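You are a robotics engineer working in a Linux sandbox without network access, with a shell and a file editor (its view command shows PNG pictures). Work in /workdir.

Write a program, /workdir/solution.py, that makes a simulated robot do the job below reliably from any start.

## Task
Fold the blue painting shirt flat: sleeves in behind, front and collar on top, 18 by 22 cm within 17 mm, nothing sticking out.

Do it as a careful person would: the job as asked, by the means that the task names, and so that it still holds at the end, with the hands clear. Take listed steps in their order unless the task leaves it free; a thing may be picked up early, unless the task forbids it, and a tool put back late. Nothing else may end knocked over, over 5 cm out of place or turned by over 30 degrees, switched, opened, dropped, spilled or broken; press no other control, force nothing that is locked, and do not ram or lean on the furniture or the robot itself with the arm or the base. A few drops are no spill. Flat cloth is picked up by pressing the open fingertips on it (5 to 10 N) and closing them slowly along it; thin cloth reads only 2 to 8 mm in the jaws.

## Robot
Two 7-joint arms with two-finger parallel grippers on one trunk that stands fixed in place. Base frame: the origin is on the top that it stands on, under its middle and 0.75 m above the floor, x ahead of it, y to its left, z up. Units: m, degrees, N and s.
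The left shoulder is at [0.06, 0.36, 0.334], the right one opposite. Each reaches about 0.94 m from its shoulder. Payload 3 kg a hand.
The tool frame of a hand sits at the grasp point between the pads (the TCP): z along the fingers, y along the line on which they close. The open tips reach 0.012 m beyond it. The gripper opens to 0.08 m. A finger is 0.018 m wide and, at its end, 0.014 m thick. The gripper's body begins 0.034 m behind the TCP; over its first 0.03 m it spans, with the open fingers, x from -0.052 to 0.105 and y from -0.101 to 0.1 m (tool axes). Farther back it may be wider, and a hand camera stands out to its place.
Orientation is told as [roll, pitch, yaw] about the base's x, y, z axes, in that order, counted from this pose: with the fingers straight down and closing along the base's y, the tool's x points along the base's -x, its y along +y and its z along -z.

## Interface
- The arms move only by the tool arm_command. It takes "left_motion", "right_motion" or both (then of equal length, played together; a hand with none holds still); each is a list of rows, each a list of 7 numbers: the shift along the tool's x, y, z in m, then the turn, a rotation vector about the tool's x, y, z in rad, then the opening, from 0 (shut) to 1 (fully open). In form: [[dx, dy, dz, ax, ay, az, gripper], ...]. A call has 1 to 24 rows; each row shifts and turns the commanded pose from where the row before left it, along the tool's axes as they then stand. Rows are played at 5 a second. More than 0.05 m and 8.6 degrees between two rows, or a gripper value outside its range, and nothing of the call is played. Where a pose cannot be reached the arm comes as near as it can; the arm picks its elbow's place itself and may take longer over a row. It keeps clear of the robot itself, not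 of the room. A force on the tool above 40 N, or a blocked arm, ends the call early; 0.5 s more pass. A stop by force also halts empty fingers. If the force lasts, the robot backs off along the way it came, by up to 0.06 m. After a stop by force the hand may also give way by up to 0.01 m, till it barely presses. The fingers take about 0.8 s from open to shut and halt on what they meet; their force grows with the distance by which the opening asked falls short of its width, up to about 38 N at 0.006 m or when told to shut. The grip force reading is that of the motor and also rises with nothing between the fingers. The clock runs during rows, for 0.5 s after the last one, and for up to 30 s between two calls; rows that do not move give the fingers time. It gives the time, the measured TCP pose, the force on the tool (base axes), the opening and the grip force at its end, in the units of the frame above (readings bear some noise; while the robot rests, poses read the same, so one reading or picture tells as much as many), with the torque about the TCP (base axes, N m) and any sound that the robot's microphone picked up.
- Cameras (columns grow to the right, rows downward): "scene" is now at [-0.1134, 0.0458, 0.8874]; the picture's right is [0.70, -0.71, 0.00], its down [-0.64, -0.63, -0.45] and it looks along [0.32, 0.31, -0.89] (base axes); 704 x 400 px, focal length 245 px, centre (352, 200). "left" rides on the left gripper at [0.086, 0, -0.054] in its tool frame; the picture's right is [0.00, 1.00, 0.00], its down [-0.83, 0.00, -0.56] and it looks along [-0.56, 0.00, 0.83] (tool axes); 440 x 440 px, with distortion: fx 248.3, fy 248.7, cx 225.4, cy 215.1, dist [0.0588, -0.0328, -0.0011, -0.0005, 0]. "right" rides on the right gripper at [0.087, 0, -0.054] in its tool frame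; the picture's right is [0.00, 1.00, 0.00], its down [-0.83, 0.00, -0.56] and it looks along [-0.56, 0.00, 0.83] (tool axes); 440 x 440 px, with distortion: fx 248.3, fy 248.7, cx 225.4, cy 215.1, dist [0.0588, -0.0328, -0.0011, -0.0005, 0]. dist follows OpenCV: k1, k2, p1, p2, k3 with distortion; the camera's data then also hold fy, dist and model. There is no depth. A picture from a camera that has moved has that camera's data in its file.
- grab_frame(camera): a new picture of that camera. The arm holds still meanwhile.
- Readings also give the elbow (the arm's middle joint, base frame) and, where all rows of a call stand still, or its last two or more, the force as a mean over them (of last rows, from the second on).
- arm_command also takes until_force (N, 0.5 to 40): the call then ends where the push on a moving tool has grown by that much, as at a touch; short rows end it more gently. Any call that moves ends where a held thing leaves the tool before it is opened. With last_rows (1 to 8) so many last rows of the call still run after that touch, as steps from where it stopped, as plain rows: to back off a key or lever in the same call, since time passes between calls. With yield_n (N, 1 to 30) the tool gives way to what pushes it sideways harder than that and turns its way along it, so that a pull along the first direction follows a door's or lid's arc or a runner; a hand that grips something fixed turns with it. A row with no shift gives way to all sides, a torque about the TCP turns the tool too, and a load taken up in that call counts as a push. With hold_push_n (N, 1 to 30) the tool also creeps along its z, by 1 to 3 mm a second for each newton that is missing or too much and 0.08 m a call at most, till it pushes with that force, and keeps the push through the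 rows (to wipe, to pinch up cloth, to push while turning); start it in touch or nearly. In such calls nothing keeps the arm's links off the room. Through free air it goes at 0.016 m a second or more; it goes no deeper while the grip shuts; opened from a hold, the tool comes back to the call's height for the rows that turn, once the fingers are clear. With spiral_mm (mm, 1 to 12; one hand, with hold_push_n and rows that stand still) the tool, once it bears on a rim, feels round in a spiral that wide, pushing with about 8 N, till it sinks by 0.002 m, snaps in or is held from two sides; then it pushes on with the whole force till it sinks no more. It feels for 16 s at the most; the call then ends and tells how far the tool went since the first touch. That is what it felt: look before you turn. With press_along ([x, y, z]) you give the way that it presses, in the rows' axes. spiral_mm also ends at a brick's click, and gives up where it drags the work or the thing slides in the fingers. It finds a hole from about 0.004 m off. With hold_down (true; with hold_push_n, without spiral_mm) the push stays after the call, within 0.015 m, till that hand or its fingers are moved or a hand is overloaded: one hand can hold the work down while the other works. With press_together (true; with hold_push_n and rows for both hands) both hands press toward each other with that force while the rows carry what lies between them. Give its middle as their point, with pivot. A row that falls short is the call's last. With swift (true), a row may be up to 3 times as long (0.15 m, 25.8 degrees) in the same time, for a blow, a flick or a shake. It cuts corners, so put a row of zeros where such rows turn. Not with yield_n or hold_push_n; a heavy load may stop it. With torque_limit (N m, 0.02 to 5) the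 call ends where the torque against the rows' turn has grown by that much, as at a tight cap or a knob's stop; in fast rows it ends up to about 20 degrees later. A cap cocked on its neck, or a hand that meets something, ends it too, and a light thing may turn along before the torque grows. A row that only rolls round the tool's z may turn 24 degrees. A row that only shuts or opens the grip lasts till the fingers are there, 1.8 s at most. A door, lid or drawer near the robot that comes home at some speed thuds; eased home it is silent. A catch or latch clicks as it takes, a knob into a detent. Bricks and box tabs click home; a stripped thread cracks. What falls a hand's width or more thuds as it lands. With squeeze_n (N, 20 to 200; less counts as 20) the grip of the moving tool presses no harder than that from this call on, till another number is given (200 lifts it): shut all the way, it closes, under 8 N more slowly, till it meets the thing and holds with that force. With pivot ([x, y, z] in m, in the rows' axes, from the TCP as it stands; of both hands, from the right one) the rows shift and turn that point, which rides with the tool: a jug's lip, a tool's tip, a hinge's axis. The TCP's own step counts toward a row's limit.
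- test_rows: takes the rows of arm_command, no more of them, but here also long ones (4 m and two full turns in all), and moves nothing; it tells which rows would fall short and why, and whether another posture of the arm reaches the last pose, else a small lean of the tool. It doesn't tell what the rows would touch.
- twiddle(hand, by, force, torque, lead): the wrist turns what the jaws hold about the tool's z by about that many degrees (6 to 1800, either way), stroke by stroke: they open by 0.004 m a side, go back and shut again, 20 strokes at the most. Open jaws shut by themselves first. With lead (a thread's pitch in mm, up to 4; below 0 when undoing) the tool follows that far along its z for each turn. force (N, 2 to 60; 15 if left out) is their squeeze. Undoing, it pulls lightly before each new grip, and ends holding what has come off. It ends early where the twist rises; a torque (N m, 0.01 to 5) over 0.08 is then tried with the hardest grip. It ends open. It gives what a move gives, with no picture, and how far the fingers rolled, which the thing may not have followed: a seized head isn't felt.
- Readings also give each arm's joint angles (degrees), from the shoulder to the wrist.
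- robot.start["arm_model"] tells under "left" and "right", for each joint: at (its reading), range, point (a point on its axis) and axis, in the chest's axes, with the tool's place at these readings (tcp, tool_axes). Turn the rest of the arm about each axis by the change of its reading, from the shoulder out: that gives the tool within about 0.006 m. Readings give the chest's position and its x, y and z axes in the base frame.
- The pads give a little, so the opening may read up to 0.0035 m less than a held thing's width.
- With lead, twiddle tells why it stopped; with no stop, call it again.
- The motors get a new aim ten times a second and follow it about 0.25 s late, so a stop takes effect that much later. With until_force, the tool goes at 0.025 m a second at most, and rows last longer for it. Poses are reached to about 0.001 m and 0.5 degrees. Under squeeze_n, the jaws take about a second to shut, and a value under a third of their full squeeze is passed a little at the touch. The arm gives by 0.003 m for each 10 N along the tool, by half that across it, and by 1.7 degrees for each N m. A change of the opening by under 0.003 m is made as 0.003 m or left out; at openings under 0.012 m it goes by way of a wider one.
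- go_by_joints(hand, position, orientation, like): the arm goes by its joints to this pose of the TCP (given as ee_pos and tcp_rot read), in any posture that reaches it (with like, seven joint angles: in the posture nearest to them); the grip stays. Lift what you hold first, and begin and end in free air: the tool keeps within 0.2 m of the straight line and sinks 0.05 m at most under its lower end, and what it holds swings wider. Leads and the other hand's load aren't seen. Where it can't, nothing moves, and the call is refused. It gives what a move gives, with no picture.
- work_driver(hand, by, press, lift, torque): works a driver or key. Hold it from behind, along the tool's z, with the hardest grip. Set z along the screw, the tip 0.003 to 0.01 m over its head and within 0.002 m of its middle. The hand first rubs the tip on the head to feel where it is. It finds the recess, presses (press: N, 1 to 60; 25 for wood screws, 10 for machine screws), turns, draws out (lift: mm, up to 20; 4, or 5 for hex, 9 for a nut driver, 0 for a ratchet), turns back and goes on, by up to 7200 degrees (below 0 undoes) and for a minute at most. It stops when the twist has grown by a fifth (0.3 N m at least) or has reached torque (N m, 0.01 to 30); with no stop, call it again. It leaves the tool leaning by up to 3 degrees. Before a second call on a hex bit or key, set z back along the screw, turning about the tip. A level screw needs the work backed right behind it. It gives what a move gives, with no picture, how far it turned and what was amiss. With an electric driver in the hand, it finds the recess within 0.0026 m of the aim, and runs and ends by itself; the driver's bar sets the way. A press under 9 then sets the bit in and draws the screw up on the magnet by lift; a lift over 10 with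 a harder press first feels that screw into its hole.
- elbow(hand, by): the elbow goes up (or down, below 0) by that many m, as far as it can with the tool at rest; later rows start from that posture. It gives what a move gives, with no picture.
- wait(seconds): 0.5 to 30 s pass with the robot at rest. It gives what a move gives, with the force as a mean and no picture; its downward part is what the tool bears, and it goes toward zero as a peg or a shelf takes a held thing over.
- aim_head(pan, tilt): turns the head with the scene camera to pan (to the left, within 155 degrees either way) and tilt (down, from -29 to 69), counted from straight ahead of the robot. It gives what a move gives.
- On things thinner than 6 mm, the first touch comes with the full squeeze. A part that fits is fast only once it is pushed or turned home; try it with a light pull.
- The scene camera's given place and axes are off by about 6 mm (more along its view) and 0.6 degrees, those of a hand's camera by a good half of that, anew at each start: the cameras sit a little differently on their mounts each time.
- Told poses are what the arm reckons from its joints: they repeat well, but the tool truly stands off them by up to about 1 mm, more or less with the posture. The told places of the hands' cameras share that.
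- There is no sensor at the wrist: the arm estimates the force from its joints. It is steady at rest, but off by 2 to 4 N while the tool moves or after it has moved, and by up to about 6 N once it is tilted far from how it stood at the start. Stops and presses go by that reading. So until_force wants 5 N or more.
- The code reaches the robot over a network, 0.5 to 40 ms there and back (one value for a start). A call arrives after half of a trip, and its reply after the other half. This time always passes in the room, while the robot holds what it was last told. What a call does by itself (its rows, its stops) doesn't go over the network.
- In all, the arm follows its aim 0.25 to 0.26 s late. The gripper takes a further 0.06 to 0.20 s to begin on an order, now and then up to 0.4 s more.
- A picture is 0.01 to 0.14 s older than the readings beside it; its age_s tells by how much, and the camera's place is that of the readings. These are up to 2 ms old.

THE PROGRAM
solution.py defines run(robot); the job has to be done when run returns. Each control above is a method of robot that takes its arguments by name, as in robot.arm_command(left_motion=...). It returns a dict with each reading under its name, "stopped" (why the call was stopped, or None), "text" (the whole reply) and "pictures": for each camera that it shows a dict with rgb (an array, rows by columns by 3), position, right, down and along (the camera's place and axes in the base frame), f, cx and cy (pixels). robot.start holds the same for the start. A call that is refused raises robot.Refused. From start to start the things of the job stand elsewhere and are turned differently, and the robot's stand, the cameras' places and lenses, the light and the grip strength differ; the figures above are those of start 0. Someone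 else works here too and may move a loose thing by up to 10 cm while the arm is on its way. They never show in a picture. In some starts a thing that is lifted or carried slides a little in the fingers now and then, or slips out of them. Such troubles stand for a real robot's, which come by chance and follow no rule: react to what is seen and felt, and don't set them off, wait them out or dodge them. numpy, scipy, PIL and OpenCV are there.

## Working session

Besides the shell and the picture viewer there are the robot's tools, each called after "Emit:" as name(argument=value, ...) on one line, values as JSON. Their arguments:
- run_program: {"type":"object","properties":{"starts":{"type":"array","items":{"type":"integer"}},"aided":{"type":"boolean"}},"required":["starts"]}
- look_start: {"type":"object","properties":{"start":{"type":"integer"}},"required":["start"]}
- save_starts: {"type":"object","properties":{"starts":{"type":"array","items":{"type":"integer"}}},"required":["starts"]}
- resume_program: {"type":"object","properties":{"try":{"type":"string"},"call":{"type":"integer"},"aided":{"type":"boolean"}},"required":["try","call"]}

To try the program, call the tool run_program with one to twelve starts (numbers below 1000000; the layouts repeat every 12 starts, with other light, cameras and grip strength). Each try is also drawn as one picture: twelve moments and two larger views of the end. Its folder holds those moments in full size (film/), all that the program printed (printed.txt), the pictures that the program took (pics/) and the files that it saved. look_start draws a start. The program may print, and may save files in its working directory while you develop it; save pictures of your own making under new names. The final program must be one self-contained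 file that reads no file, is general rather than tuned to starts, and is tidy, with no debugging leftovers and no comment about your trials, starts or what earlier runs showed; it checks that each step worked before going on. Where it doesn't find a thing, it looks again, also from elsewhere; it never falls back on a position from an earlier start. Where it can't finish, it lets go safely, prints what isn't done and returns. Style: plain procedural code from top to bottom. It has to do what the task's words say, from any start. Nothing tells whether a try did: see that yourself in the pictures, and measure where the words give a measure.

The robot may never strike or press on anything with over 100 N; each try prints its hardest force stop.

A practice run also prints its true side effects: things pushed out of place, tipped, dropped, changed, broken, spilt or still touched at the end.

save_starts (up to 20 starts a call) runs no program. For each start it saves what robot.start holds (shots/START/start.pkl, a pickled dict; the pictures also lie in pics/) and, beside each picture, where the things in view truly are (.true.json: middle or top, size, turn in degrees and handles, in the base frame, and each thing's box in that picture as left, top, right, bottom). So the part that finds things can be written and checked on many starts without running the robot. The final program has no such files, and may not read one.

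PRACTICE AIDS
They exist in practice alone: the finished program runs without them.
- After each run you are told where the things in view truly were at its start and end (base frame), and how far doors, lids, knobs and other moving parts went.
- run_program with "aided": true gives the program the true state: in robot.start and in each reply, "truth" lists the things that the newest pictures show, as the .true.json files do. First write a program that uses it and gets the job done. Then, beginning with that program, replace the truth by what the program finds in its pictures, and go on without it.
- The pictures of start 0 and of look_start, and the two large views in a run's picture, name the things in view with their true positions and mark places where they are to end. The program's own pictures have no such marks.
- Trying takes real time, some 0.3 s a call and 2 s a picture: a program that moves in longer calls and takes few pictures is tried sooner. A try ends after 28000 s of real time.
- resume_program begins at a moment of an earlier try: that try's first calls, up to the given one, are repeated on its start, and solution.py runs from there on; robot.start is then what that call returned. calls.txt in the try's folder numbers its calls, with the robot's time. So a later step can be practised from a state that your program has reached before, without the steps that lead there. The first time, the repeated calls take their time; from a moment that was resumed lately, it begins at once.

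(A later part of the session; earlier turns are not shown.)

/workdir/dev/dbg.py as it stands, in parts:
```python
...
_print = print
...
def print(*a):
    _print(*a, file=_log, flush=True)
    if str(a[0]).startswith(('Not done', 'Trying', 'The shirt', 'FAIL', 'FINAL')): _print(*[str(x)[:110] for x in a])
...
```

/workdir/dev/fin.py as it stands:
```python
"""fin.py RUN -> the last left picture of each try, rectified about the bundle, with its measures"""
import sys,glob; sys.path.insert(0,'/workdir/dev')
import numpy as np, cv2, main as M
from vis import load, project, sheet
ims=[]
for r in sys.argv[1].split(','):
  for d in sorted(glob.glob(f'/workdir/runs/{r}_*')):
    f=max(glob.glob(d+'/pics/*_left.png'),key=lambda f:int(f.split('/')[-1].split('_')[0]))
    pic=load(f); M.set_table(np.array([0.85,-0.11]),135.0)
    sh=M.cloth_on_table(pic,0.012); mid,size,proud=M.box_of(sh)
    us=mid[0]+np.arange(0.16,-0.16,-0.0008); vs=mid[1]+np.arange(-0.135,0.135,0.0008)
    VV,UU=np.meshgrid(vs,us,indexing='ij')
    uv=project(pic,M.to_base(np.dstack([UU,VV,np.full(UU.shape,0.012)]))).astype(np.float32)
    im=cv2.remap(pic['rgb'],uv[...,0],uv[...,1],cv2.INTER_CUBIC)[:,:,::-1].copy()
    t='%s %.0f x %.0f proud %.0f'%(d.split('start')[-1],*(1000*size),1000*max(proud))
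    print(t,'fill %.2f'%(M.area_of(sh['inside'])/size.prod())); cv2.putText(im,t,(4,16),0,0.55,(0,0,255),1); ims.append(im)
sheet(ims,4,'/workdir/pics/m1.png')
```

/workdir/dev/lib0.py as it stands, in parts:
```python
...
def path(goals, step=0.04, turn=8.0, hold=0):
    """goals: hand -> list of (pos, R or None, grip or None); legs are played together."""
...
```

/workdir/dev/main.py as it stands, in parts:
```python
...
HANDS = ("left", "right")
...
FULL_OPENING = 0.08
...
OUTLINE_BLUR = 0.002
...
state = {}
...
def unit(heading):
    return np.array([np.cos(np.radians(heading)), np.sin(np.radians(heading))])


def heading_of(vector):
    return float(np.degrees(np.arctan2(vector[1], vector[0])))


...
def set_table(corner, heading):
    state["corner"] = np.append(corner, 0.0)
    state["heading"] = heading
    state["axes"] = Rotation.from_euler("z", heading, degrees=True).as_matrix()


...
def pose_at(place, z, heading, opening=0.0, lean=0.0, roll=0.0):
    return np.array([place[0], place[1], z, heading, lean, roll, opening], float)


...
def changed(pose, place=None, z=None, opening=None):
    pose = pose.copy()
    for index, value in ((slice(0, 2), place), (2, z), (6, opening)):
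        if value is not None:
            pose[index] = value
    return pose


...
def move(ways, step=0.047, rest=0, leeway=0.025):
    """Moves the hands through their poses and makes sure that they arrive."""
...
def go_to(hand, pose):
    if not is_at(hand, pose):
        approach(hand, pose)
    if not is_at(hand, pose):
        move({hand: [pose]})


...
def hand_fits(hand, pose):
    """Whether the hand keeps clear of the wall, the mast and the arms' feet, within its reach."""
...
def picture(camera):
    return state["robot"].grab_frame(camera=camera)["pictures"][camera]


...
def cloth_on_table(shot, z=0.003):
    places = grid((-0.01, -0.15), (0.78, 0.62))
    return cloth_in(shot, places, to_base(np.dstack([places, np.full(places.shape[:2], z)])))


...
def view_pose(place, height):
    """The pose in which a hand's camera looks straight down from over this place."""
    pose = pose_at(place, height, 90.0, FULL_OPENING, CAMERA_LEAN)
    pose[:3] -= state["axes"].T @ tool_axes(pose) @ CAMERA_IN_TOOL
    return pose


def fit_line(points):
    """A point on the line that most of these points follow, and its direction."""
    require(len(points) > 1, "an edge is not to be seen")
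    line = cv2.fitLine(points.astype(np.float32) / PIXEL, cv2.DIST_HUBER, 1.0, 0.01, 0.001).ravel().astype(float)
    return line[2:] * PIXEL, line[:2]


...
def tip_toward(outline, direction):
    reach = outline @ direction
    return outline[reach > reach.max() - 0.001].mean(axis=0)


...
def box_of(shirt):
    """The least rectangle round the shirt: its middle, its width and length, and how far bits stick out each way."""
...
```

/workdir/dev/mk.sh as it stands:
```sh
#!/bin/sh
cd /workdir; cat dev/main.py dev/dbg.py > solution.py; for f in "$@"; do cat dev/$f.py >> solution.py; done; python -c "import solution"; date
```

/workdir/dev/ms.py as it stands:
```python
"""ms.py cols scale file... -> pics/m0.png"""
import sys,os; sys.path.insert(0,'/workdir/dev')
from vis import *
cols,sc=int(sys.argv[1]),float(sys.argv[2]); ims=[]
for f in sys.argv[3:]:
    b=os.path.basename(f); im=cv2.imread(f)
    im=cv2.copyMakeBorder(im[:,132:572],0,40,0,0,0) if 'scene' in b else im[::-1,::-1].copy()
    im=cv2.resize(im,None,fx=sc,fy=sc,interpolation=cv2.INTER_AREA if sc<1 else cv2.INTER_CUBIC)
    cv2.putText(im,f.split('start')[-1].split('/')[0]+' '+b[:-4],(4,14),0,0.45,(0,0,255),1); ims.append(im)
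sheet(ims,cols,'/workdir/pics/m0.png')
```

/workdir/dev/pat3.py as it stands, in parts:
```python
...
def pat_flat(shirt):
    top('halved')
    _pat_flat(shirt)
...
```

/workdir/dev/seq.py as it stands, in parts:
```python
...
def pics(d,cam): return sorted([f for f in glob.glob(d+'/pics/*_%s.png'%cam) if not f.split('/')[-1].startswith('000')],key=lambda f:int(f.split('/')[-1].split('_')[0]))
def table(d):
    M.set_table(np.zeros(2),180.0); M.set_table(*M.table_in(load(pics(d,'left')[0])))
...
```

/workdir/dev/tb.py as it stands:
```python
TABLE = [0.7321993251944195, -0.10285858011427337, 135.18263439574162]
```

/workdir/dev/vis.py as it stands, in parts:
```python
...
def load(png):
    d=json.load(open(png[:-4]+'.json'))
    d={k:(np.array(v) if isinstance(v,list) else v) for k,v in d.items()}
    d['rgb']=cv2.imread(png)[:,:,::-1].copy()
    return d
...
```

View /workdir/pics/m1.png

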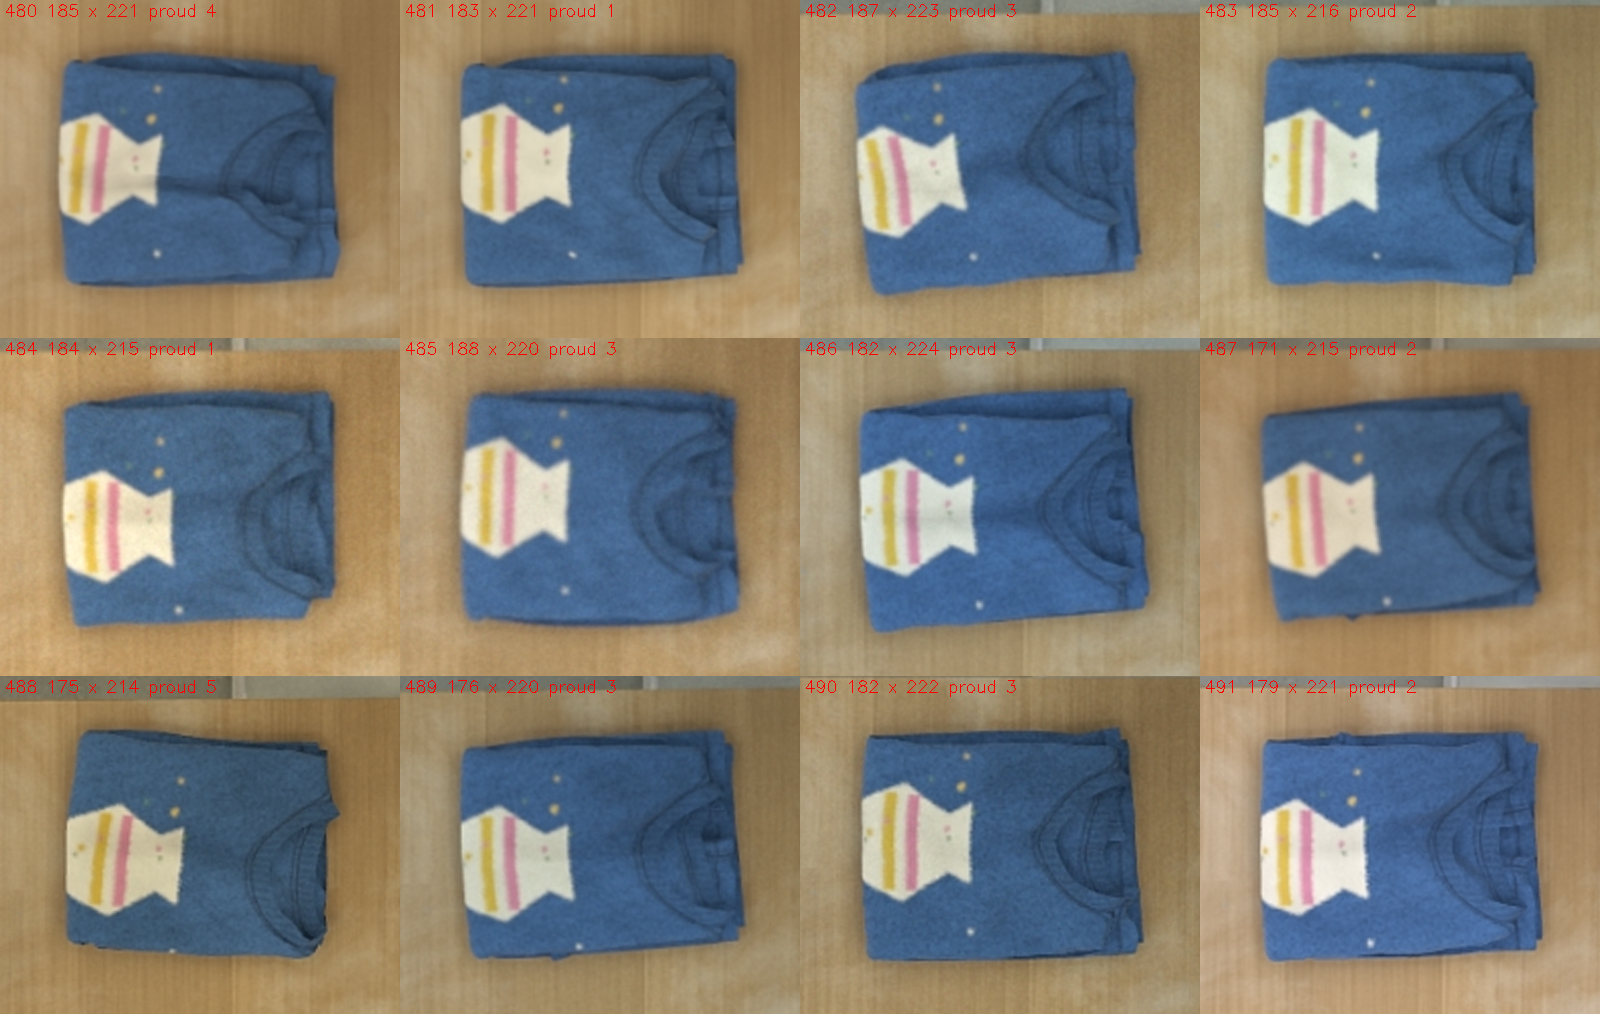

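```bash
cd /workdir && md5sum solution.py dev/main.py && diff dev/main_051.py solution.py; awk 'length>120' solution.py | wc -l; python -m pyflakes solution.py 2>&1 | head -3; grep -n -E "truth|open\(|_print" solution.py; python -c "import solution"
```

```text
15ac1e225682e03ed32850edf7f2c9bc  solution.py
15ac1e225682e03ed32850edf7f2c9bc  dev/main.py
4a5
> Last, the bundle is patted flat.
21c22
< HEAP, FLAT, ONE_SIDE_IN, BOTH_SIDES_IN, FOLDED = range(5)
---
> HEAP, FLAT, ONE_SIDE_IN, BOTH_SIDES_IN, HALVED, FOLDED = range(6)
799a801,813
> def pat_flat(shirt):
>     """Presses the bundle down with the open fingertips, from the collar to the crease, which settles its bulges."""
>     middle = box_of(shirt)[0]
>     poses = [pose_at(middle + (along, across), 0.05, 0.0, 0.05)
>              for along in np.linspace(-0.07, 0.08, 6) for across in (-0.02, 0.02)]
>     poses = [pose for pose in poses if hand_fits("left", pose)]
>     require(poses, "the bundle is out of reach")
>     approach("left", poses[0])
>     for pose in poses:
>         move({"left": [changed(pose_now("left"), z=0.08), changed(pose, z=0.08), pose]})
>         command(rows_through({"left": [changed(pose, z=0.014)]}, 0.005), until_force=8)
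> 
> 
830,831c844,845
<     if stage == FOLDED:
<         return area_of(shirt["inside"]) < 0.05 and is_folded()
---
>     if stage >= HALVED:
>         return area_of(shirt["inside"]) < 0.05 and (stage == HALVED or is_folded())
861a876,877
>     elif stage == HALVED:
>         pat_flat(shirt)
0
python3.13: No module named pyflakes
```

Emit:
run_program(starts=[600,601,602,603,604,605,606,607,608,609,610,611])

```text
start 600: the program ran to its end; ended at 291 s after 123 calls; force stops 0; side effects: none; picture: runs/057_start600/film.png
truly, at the start (base frame, m): blue painting shirt middle [0.295, 0.14, 0.022], its own corners (two of the hem, then the upper outer ends) [[0.301, 0.196, 0.003], [0.298, 0.134, 0.002], [0.225, 0.143, 0.001], [0.416, 0.12, 0.002]], the middle of its top edge [0.302, 0.083, 0.002], 22% lying open
truly, at the end (base frame, m): blue painting shirt middle [0.513, -0.056, 0.011], its own corners (two of the hem, then the upper outer ends) [[0.615, -0.118, 0.016], [0.582, -0.138, 0.011], [0.479, -0.08, 0.014], [0.53, 0.018, 0.013]], the middle of its top edge [0.585, -0.113, 0.006], 27% lying open
The shirt is folded.

start 601: the program ran to its end; ended at 289 s after 123 calls; force stops 0; side effects: none; picture: runs/057_start601/film.png
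truly, at the start (base frame, m): blue painting shirt middle [0.315, 0.122, 0.022], its own corners (two of the hem, then the upper outer ends) [[0.333, 0.175, 0.003], [0.317, 0.115, 0.002], [0.248, 0.14, 0.001], [0.429, 0.075, 0.002]], the middle of its top edge [0.31, 0.064, 0.002], 22% lying open
truly, at the end (base frame, m): blue painting shirt middle [0.51, -0.066, 0.012], its own corners (two of the hem, then the upper outer ends) [[0.624, -0.126, 0.011], [0.579, -0.171, 0.013], [0.483, -0.098, 0.009], [0.519, 0.013, 0.01]], the middle of its top edge [0.585, -0.117, 0.009], 28% lying open
The shirt is folded.

start 602: the program ran to its end; ended at 314 s after 139 calls; force stops 0; side effects: none; picture: runs/057_start602/film.png
truly, at the start (base frame, m): blue painting shirt middle [0.251, 0.139, 0.022], its own corners (two of the hem, then the upper outer ends) [[0.286, 0.182, 0.003], [0.249, 0.132, 0.002], [0.195, 0.181, 0.001], [0.339, 0.054, 0.002]], the middle of its top edge [0.224, 0.088, 0.002], 22% lying open
truly, at the end (base frame, m): blue painting shirt middle [0.508, -0.051, 0.011], its own corners (two of the hem, then the upper outer ends) [[0.622, -0.098, 0.009], [0.583, -0.132, 0.01], [0.455, -0.101, 0.008], [0.544, 0.007, 0.009]], the middle of its top edge [0.57, -0.117, 0.013], 27% lying open
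The shirt is folded.

start 603: the program ran to its end; ended at 315 s after 139 calls; force stops 0; side effects: none; picture: runs/057_start603/film.png
truly, at the start (base frame, m): blue painting shirt middle [0.298, 0.084, 0.022], its own corners (two of the hem, then the upper outer ends) [[0.317, 0.136, 0.003], [0.3, 0.077, 0.002], [0.231, 0.103, 0.001], [0.411, 0.035, 0.002]], the middle of its top edge [0.292, 0.026, 0.002], 22% lying open
truly, at the end (base frame, m): blue painting shirt middle [0.465, -0.089, 0.012], its own corners (two of the hem, then the upper outer ends) [[0.566, -0.139, 0.016], [0.512, -0.207, 0.033], [0.396, -0.067, 0.009], [0.524, -0.031, 0.011]], the middle of its top edge [0.508, -0.171, 0.015], 28% lying open
The shirt is folded.

start 604: the program ran to its end; ended at 549 s after 257 calls; force stops 0; side effects: none; picture: runs/057_start604/film.png
truly, at the start (base frame, m): blue painting shirt middle [0.165, 0.003, 0.022], its own corners (two of the hem, then the upper outer ends) [[0.175, 0.058, 0.003], [0.167, -0.004, 0.002], [0.095, 0.013, 0.001], [0.284, -0.028, 0.002]], the middle of its top edge [0.166, -0.055, 0.002], 22% lying open
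truly, at the end (base frame, m): blue painting shirt middle [0.435, -0.144, 0.011], its own corners (two of the hem, then the upper outer ends) [[0.526, -0.206, 0.025], [0.492, -0.255, 0.016], [0.372, -0.203, 0.007], [0.473, -0.108, 0.009]], the middle of its top edge [0.505, -0.203, 0.008], 27% lying open
The shirt is folded.

start 605: the program ran to its end; ended at 279 s after 123 calls; force stops 0; side effects: none; picture: runs/057_start605/film.png
truly, at the start (base frame, m): blue painting shirt middle [0.22, 0.077, 0.022], its own corners (two of the hem, then the upper outer ends) [[0.237, 0.13, 0.003], [0.221, 0.07, 0.002], [0.152, 0.095, 0.001], [0.334, 0.032, 0.002]], the middle of its top edge [0.215, 0.02, 0.002], 22% lying open
truly, at the end (base frame, m): blue painting shirt middle [0.47, -0.095, 0.011], its own corners (two of the hem, then the upper outer ends) [[0.568, -0.153, 0.01], [0.524, -0.201, 0.01], [0.442, -0.113, 0.008], [0.499, -0.058, 0.014]], the middle of its top edge [0.543, -0.153, 0.006], 28% lying open
The shirt is folded.

start 606: the program ran to its end; ended at 287 s after 122 calls; force stops 0; side effects: none; picture: runs/057_start606/film.png
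truly, at the start (base frame, m): blue painting shirt middle [0.241, 0.11, 0.022], its own corners (two of the hem, then the upper outer ends) [[0.254, 0.164, 0.003], [0.243, 0.103, 0.002], [0.172, 0.122, 0.001], [0.359, 0.074, 0.002]], the middle of its top edge [0.241, 0.052, 0.002], 22% lying open
truly, at the end (base frame, m): blue painting shirt middle [0.501, -0.051, 0.012], its own corners (two of the hem, then the upper outer ends) [[0.603, -0.107, 0.009], [0.58, -0.138, 0.012], [0.42, -0.069, 0.012], [0.535, -0.023, 0.009]], the middle of its top edge [0.55, -0.126, 0.01], 27% lying open
The shirt is folded.

start 607: the program ran to its end; ended at 655 s after 295 calls; force stops 0; side effects: none; picture: runs/057_start607/film.png
truly, at the start (base frame, m): blue painting shirt middle [0.217, 0.022, 0.022], its own corners (two of the hem, then the upper outer ends) [[0.254, 0.064, 0.003], [0.216, 0.015, 0.002], [0.162, 0.066, 0.001], [0.303, -0.066, 0.002]], the middle of its top edge [0.189, -0.028, 0.002], 22% lying open
truly, at the end (base frame, m): blue painting shirt middle [0.442, -0.127, 0.011], its own corners (two of the hem, then the upper outer ends) [[0.542, -0.191, 0.01], [0.516, -0.22, 0.013], [0.373, -0.158, 0.009], [0.482, -0.07, 0.009]], the middle of its top edge [0.499, -0.205, 0.016], 27% lying open
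Trying again: the shirt's far end could not be picked up
The shirt is folded.

start 608: the program ran to its end; ended at 295 s after 123 calls; force stops 0; side effects: none; picture: runs/057_start608/film.png
truly, at the start (base frame, m): blue painting shirt middle [0.251, 0.102, 0.022], its own corners (two of the hem, then the upper outer ends) [[0.247, 0.157, 0.003], [0.255, 0.096, 0.002], [0.181, 0.093, 0.001], [0.374, 0.102, 0.002]], the middle of its top edge [0.267, 0.046, 0.002], 22% lying open
truly, at the end (base frame, m): blue painting shirt middle [0.509, -0.055, 0.012], its own corners (two of the hem, then the upper outer ends) [[0.609, -0.123, 0.016], [0.576, -0.153, 0.019], [0.442, -0.083, 0.01], [0.526, -0.038, 0.008]], the middle of its top edge [0.55, -0.127, 0.01], 26% lying open
The shirt is folded.

start 609: the program ran to its end; ended at 296 s after 128 calls; force stops 0; side effects: none; picture: runs/057_start609/film.png
truly, at the start (base frame, m): blue painting shirt middle [0.31, 0.127, 0.022], its own corners (two of the hem, then the upper outer ends) [[0.321, 0.181, 0.003], [0.312, 0.12, 0.002], [0.24, 0.138, 0.001], [0.428, 0.094, 0.002]], the middle of its top edge [0.311, 0.069, 0.002], 22% lying open
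truly, at the end (base frame, m): blue painting shirt middle [0.516, -0.048, 0.011], its own corners (two of the hem, then the upper outer ends) [[0.616, -0.119, 0.017], [0.592, -0.137, 0.01], [0.423, -0.082, 0.013], [0.566, -0.011, 0.009]], the middle of its top edge [0.575, -0.121, 0.01], 26% lying open
The shirt is folded.

start 610: the program ran to its end; ended at 292 s after 123 calls; force stops 0; side effects: none; picture: runs/057_start610/film.png
truly, at the start (base frame, m): blue painting shirt middle [0.246, 0.092, 0.022], its own corners (two of the hem, then the upper outer ends) [[0.274, 0.14, 0.003], [0.246, 0.085, 0.002], [0.184, 0.125, 0.001], [0.347, 0.022, 0.002]], the middle of its top edge [0.228, 0.037, 0.002], 22% lying open
truly, at the end (base frame, m): blue painting shirt middle [0.516, -0.053, 0.012], its own corners (two of the hem, then the upper outer ends) [[0.624, -0.113, 0.01], [0.598, -0.131, 0.014], [0.479, -0.081, 0.011], [0.566, 0.005, 0.009]], the middle of its top edge [0.579, -0.12, 0.014], 26% lying open
The shirt is folded.

start 611: the program ran to its end; ended at 284 s after 123 calls; force stops 0; side effects: none; picture: runs/057_start611/film.png
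truly, at the start (base frame, m): blue painting shirt middle [0.302, 0.081, 0.022], its own corners (two of the hem, then the upper outer ends) [[0.314, 0.135, 0.003], [0.304, 0.074, 0.002], [0.233, 0.092, 0.001], [0.42, 0.047, 0.002]], the middle of its top edge [0.302, 0.023, 0.002], 22% lying open
truly, at the end (base frame, m): blue painting shirt middle [0.507, -0.055, 0.011], its own corners (two of the hem, then the upper outer ends) [[0.609, -0.122, 0.01], [0.567, -0.142, 0.01], [0.463, -0.084, 0.009], [0.55, -0.007, 0.009]], the middle of its top edge [0.569, -0.127, 0.013], 26% lying open
The shirt is folded.
```

```bash
cd /workdir && python dev/fin.py 057; for s in 602 603 604 607 609; do echo "$s: $(ls runs/057_start$s/pics/*.png | xargs -n1 basename | sed 's/.png//' | tr '\n' ' ')"; done
```

```text
600 178 x 216 proud 2 fill 0.81
601 184 x 223 proud 2 fill 0.82
602 182 x 217 proud 3 fill 0.81
603 183 x 228 proud 7 fill 0.79
604 187 x 221 proud 5 fill 0.78
605 185 x 214 proud 2 fill 0.82
606 177 x 220 proud 2 fill 0.82
607 176 x 224 proud 4 fill 0.81
608 181 x 227 proud 2 fill 0.83
609 178 x 222 proud 8 fill 0.79
610 173 x 226 proud 5 fill 0.81
611 178 x 221 proud 2 fill 0.80
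602: 000_left 000_right 000_scene 003_scene 005_left 009_left 013_left 026_right 030_right 039_scene 047_right 051_right 060_scene 070_left 092_left 108_left 124_left 139_left 170_left 172_left 
603: 000_left 000_right 000_scene 003_scene 005_left 009_left 013_left 026_right 030_right 039_scene 047_right 051_right 060_scene 070_left 091_left 107_left 123_left 138_left 169_left 171_left 
604: 000_left 000_right 000_scene 003_scene 005_left 009_left 013_left 026_right 030_right 039_right 042_right 051_scene 061_left 065_left 077_right 081_right 090_scene 099_left 103_left 115_right 118_right 127_scene 136_left 139_left 151_right 154_right 162_scene 171_left 174_left 185_right 189_right 196_scene 204_left 223_left 237_left 251_left 265_left 294_left 296_left 
607: 000_left 000_right 000_scene 003_scene 005_left 009_left 013_left 026_right 030_right 039_scene 047_right 051_right 060_right 063_right 073_right 076_right 090_left 094_left 106_right 109_right 118_scene 127_left 130_left 142_right 145_right 153_scene 162_left 165_left 177_right 180_right 188_scene 196_left 200_left 203_left 206_left 214_left 217_left 228_right 231_right 239_scene 247_left 265_left 279_left 294_left 307_left 336_left 338_left 
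609: 000_left 000_right 000_scene 003_scene 005_left 009_left 013_left 026_right 030_right 033_right 037_right 047_scene 057_left 078_left 094_left 111_left 126_left 157_left 160_left 
```

View /workdir/pics/m1.png

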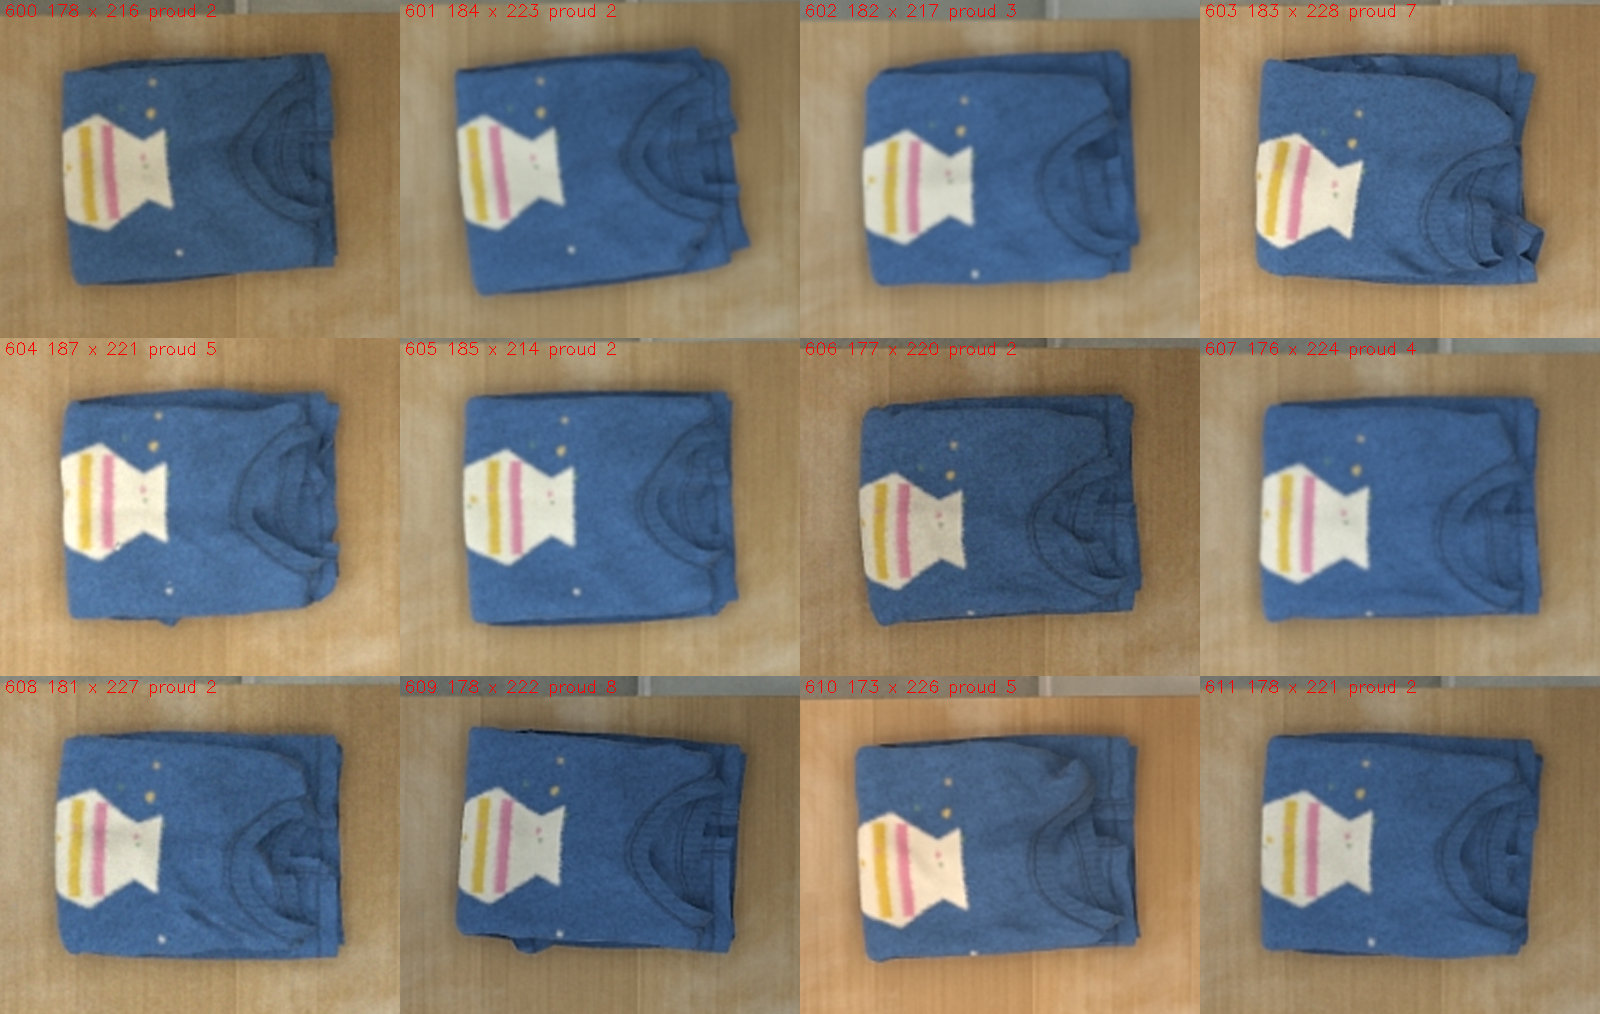

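```bash
cd /workdir && python dev/seq.py 057 604,609,603 '-5:-1' && python - <<'EOF'
import cv2
im=cv2.imread('/workdir/pics/m1.png'); print(im.shape)
EOF
```

```text
604 [0.6651158856548253, -0.17474392697645236] 135.21029650856596
609 [0.7401184104313954, -0.10111841958898492] 135.00000965934632
603 [0.7031238709679754, -0.13729261180843458] 134.98566553035556
(1384, 1473, 3)
```

View /workdir/pics/m1.png

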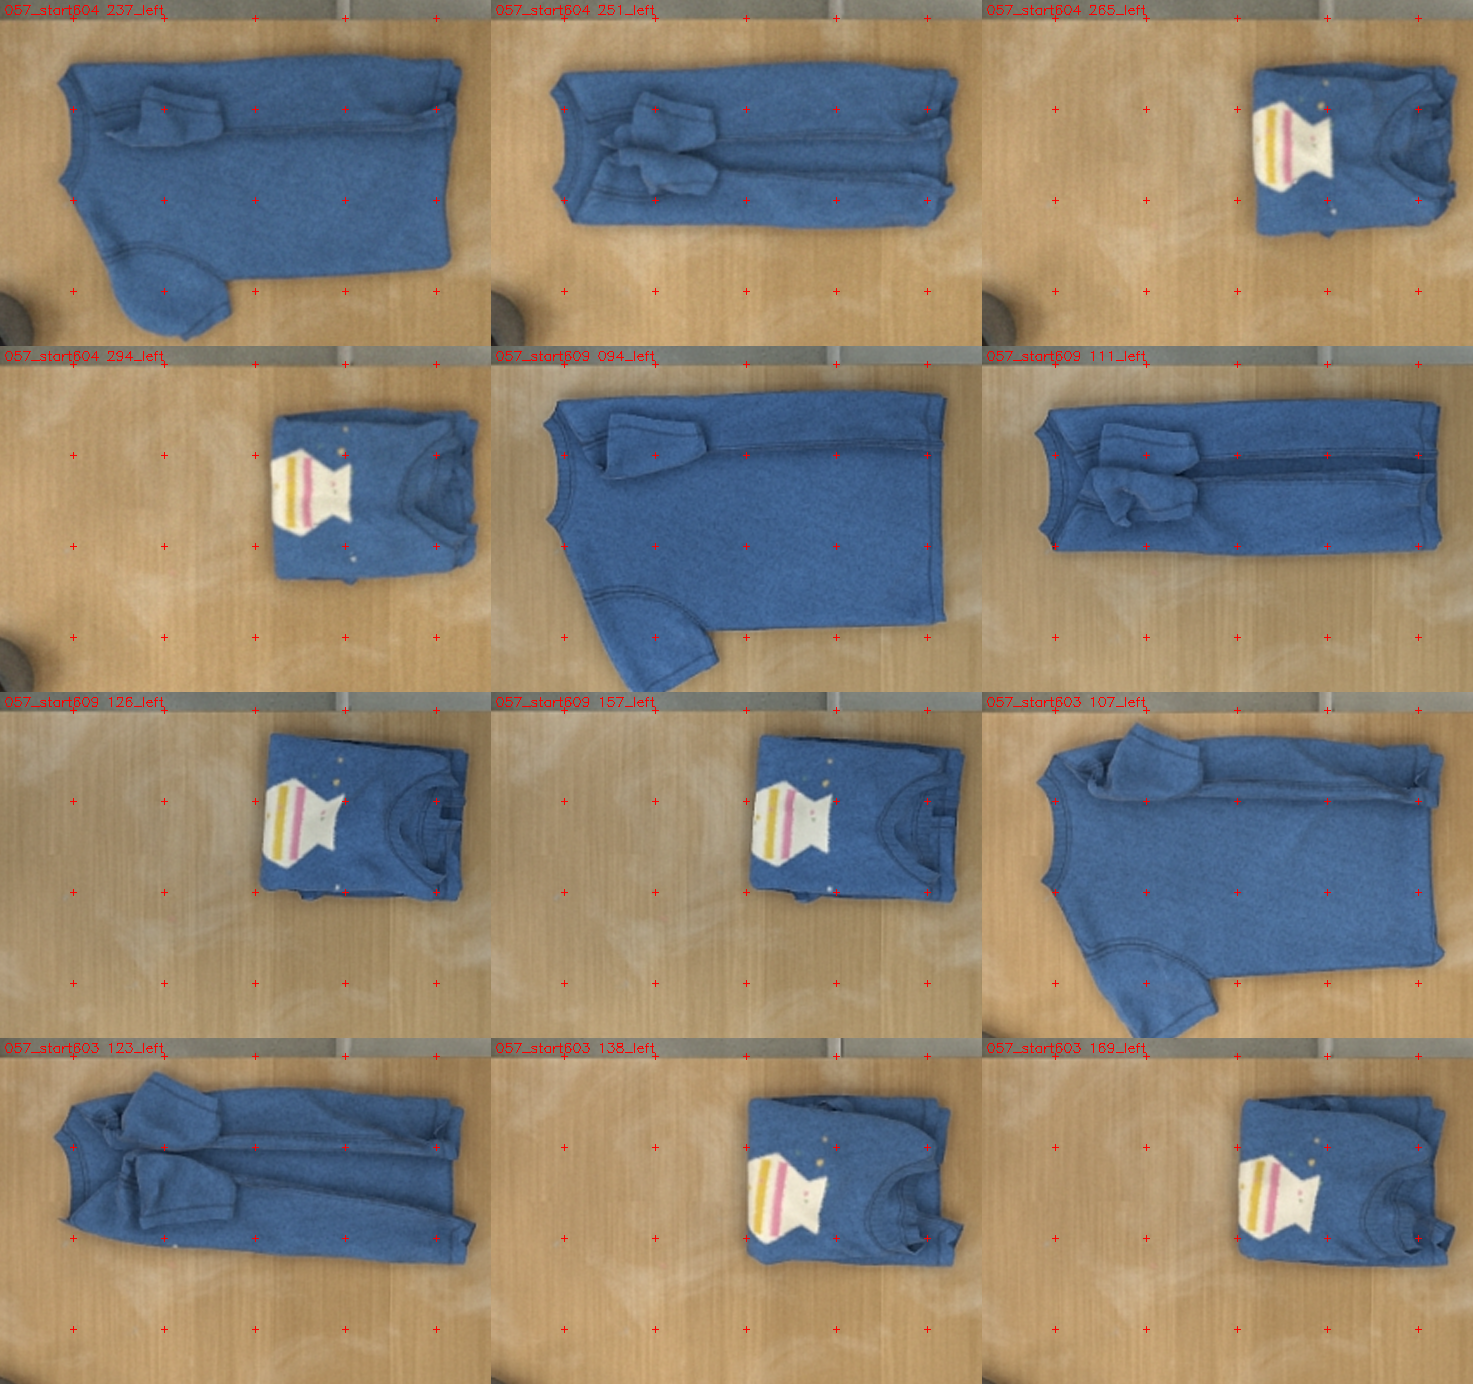

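```bash
cd /workdir && grep -n grab_frame runs/057_start609/calls.txt | tail -4; grep -n grab_frame runs/057_start604/calls.txt | tail -4
cp dev/main.py dev/main_057.py
cat > dev/tuckfn.py <<'EOF'

def loose_tips(shirt):
    """Bits that stick out of the bundle's sides: where each leaves the side, and the way out."""
    outline, middle = shirt["outline"], box_of(shirt)[0]
    tips = []
    for sign in (-1, 1):
        side = outline[(np.abs(outline[:, 0] - middle[0]) < 0.085) & (sign * (outline[:, 1] - middle[1]) > 0.05)]
        point, along = fit_line(side)
        outward = unit(heading_of(along * np.sign(along[0])) + sign * 90)
        tip = tip_toward(side, outward)
        proud = (tip - point) @ outward
        tips.append((tip - proud * outward, outward, proud))
    return tips
EOF
cat > dev/tk.py <<'EOF'
import sys,glob; sys.path.insert(0,'/workdir/dev')
import numpy as np, main as M, seq
from vis import load
exec(open('/workdir/dev/tuckfn.py').read(), M.__dict__)
for r,k in (('057',-3),('056',-3),('051',-2),('048',-2),('047',-2)):
  for d in sorted(glob.glob(f'/workdir/runs/{r}_*')):
    seq.table(d); fs=seq.pics(d,'left')
    out=[]
    for f,z in ((fs[k],0.003),(fs[-1],0.012)):
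        sh=M.cloth_on_table(load(f),z)
        out.append(' '.join('%4.1f@%.3f'%(1000*p,t[0]) for t,o,p in M.loose_tips(sh)))
    print(d.split('/')[-1],' | '.join(out))
EOF
python dev/tk.py
```

```text
86:86 200.3 s grab_frame
98:98 243.4 s grab_frame
126:126 294.1 s grab_frame
128:128 296.1 s grab_frame
215:215 463.1 s grab_frame
227:227 495.9 s grab_frame
255:255 546.4 s grab_frame
257:257 548.6 s grab_frame
057_start600  0.7@0.170  1.4@0.207 |  0.5@0.179  0.8@0.191
057_start601  0.6@0.173  0.4@0.175 |  0.7@0.176  0.6@0.173
057_start602  1.3@0.189  2.0@0.133 |  1.1@0.184  1.1@0.204
057_start603  1.1@0.187  4.4@0.264 |  0.8@0.191  1.2@0.187
057_start604  3.2@0.158  6.2@0.199 |  2.3@0.171  5.9@0.197
057_start605  0.7@0.172  0.4@0.184 |  0.8@0.186  0.7@0.182
057_start606  0.4@0.191  5.3@0.272 |  0.7@0.196  0.8@0.211
057_start607  1.0@0.181  0.7@0.225 |  1.4@0.181  0.3@0.187
057_start608  0.5@0.183  2.4@0.263 |  0.9@0.189  0.5@0.184
057_start609  0.6@0.192  5.4@0.240 |  0.6@0.182  5.8@0.239
057_start610  1.0@0.170  1.6@0.244 |  0.7@0.173  0.8@0.197
057_start611  0.9@0.185  0.7@0.200 |  1.2@0.190  1.3@0.158
056_start480  0.7@0.176  1.8@0.259 |  1.7@0.203  0.5@0.183
056_start481  1.0@0.193  0.4@0.187 |  1.3@0.194  0.3@0.187
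056_start482  3.6@0.196  3.1@0.108 |  2.3@0.192  1.2@0.205
056_start483  0.5@0.204  6.0@0.103 |  0.7@0.202  1.4@0.168
056_start484  0.8@0.176  5.6@0.099 |  0.9@0.172  1.1@0.203
056_start485  0.6@0.180  1.1@0.169 |  0.8@0.180  0.8@0.164
056_start486  1.1@0.173  1.8@0.165 |  1.6@0.178  1.3@0.219
056_start487  1.2@0.184  2.2@0.220 |  1.3@0.185  2.6@0.214
056_start488  1.9@0.102  1.0@0.200 |  1.5@0.193  1.3@0.183
056_start489  0.7@0.187  2.6@0.239 |  0.7@0.203  3.6@0.222
056_start490  1.2@0.161  2.4@0.255 |  1.0@0.171  0.3@0.177
056_start491  1.1@0.184  2.3@0.267 |  2.1@0.233  0.5@0.189
051_start360  0.4@0.177  0.4@0.177 |  0.4@0.183  0.4@0.178
051_start361  1.6@0.183  0.9@0.188 |  1.3@0.184  1.0@0.188
051_start362  1.4@0.186  2.2@0.098 |  1.5@0.191  0.5@0.187
051_start363  0.9@0.200  1.1@0.180 |  0.5@0.184  1.5@0.174
051_start364  0.5@0.183  0.7@0.170 |  1.2@0.202  0.7@0.205
051_start365  1.3@0.138  2.1@0.190 |  1.1@0.152  2.4@0.180
051_start366  0.8@0.201  0.6@0.191 |  0.7@0.195  0.6@0.195
051_start367  0.7@0.195  0.6@0.185 |  1.2@0.204  0.1@0.188
051_start368  0.6@0.183  0.6@0.189 |  0.4@0.176  0.5@0.216
051_start369  1.0@0.169  1.9@0.263 |  1.0@0.173  1.9@0.268
051_start370  2.0@0.193  2.1@0.135 |  1.5@0.194  2.1@0.128
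051_start371  1.6@0.184  1.2@0.152 |  1.9@0.192  0.7@0.166
048_start240  0.1@0.177  4.5@0.256 |  0.1@0.183  2.8@0.260
048_start241  1.5@0.186  0.8@0.151 |  1.9@0.193  1.0@0.162
048_start242  1.0@0.176  2.7@0.256 |  1.1@0.179  2.3@0.257
048_start243  2.7@0.203  4.3@0.131 |  2.4@0.200  3.7@0.172
048_start244  2.0@0.177  0.9@0.186 |  1.8@0.175  0.9@0.195
048_start245  0.9@0.177  3.4@0.258 |  1.1@0.182  3.2@0.262
048_start246  1.4@0.181  2.4@0.136 |  1.3@0.185  2.5@0.140
048_start247  0.4@0.181  0.6@0.183 |  0.6@0.188  0.7@0.187
048_start248  0.8@0.167  2.0@0.206 |  0.9@0.172  1.2@0.204
048_start249  0.4@0.180  1.7@0.261 |  0.5@0.181  0.9@0.195
048_start250  0.3@0.176  0.3@0.179 |  0.7@0.180  0.0@0.177
048_start251  1.0@0.179  0.2@0.182 |  1.0@0.180  0.1@0.187
047_start108  0.4@0.178  0.9@0.192 |  0.4@0.185  0.8@0.198
047_start109  1.1@0.185  0.6@0.184 |  1.1@0.187  0.5@0.188
047_start110  1.0@0.176  3.3@0.098 |  1.1@0.181  3.0@0.132
047_start111  0.9@0.181  1.9@0.259 |  1.0@0.181  1.5@0.266
047_start112  0.3@0.189  0.9@0.175 |  0.6@0.193  0.6@0.188
047_start113  0.4@0.187  1.4@0.148 |  0.5@0.189  0.8@0.180
047_start114  0.1@0.173  2.7@0.253 |  0.2@0.162  2.1@0.257
047_start115  0.9@0.181  0.7@0.183 |  1.1@0.186  0.6@0.194
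047_start116  1.9@0.100  0.4@0.184 |  0.7@0.163  0.4@0.188
047_start117  1.2@0.196  1.5@0.224 |  1.4@0.197  1.2@0.225
047_start118  0.9@0.169  2.8@0.257 |  1.2@0.178  2.6@0.262
047_start119  0.8@0.188  1.2@0.220 |  1.4@0.188  0.7@0.190
```

```bash
cd /workdir && cat > dev/tuck1.py <<'EOF'

def close_look(tag):
    go_to("left", view_pose((0.23, 0.1), 0.42))
    shirt = cloth_on_table(picture("left"), 0.012)
    t = state['truth']; c = np.array(t['corners'])[:, :2]
    _print(tag, 'top', t['top_z'], np.round(1000 * (box_of(shirt)[1] - OUTLINE_BLUR)), np.round(1000 * np.array(box_of(shirt)[2])), ['%.1f@%.3f' % (1000 * p, q[0]) for q, o, p in loose_tips(shirt)])
    return shirt

def tuck_in(shirt):
    for root, outward, proud in loose_tips(shirt):
        if proud < 0.004: continue
        start = pose_at(root + (proud + 0.022) * outward, 0.016, 90.0)
        _print(start, hand_fits('left', start))
        go_to('left', changed(start, z=0.08))
        picture('left')
        move({'left': [start]})
        move({'left': [changed(start, place=root + DEPTH * outward)]}, step=0.005, rest=1)
        picture('left')
        move({'left': [start, changed(start, z=0.08)]}, step=0.02)
        picture('left')

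DEPTH = 0.004
def _run(robot):
    state.update(robot=robot, reading=robot.start, opening={hand: FULL_OPENING for hand in HANDS})
    set_table(np.array(TABLE[:2]), TABLE[2])
    shirt = close_look('before')
    tuck_in(shirt)
    shirt = close_look('tucked')
    pat_flat(shirt)
    shirt = close_look('patted')
EOF
echo "TABLE = [0.7401184104313954, -0.10111841958898492, 135.00000965934632]" > dev/tb.py; sh dev/mk.sh tuckfn tuck1 tb
```

```text
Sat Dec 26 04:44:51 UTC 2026
```

Emit:
resume_program(try="057_start609", call=98, aided=true)

```text
start 609: the program ran to its end; ended at 306 s after 41 calls; force stops 0; side effects: none; picture: runs/058_start609/film.png
truly, at the start (base frame, m): blue painting shirt middle [0.31, 0.127, 0.022], its own corners (two of the hem, then the upper outer ends) [[0.321, 0.181, 0.003], [0.312, 0.12, 0.002], [0.24, 0.138, 0.001], [0.428, 0.094, 0.002]], the middle of its top edge [0.311, 0.069, 0.002], 22% lying open
truly, at the end (base frame, m): blue painting shirt middle [0.518, -0.048, 0.011], its own corners (two of the hem, then the upper outer ends) [[0.619, -0.118, 0.016], [0.595, -0.138, 0.01], [0.428, -0.08, 0.013], [0.567, -0.011, 0.009]], the middle of its top edge [0.577, -0.122, 0.01], 26% lying open
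before top 0.038 [174. 217.] [7. 3.] ['1.5@0.263', '5.2@0.245']
[2.46326325e-01 2.26484476e-01 1.60000000e-02 9.00000000e+01
 0.00000000e+00 0.00000000e+00 0.00000000e+00] True
tucked top 0.037 [168. 217.] [2. 3.] ['1.4@0.262', '0.8@0.186']
patted top 0.03 [173. 220.] [5. 2.] ['0.4@0.180', '2.8@0.240']
FINAL  [0.175 0.222] 0.03
```

```bash
cd /workdir && cp dev/main.py solution.py; d=$(ls -d runs/* | tail -1); f=($(ls $d/pics/*_left.png | sort -V)); echo $d ${f[@]##*/}; python dev/ms.py 3 1.2 ${f[@]: -6}
```

```text
runs/058_start609 127_left.png 129_left.png 133_left.png 136_left.png 138_left.png 141_left.png 172_left.png
```

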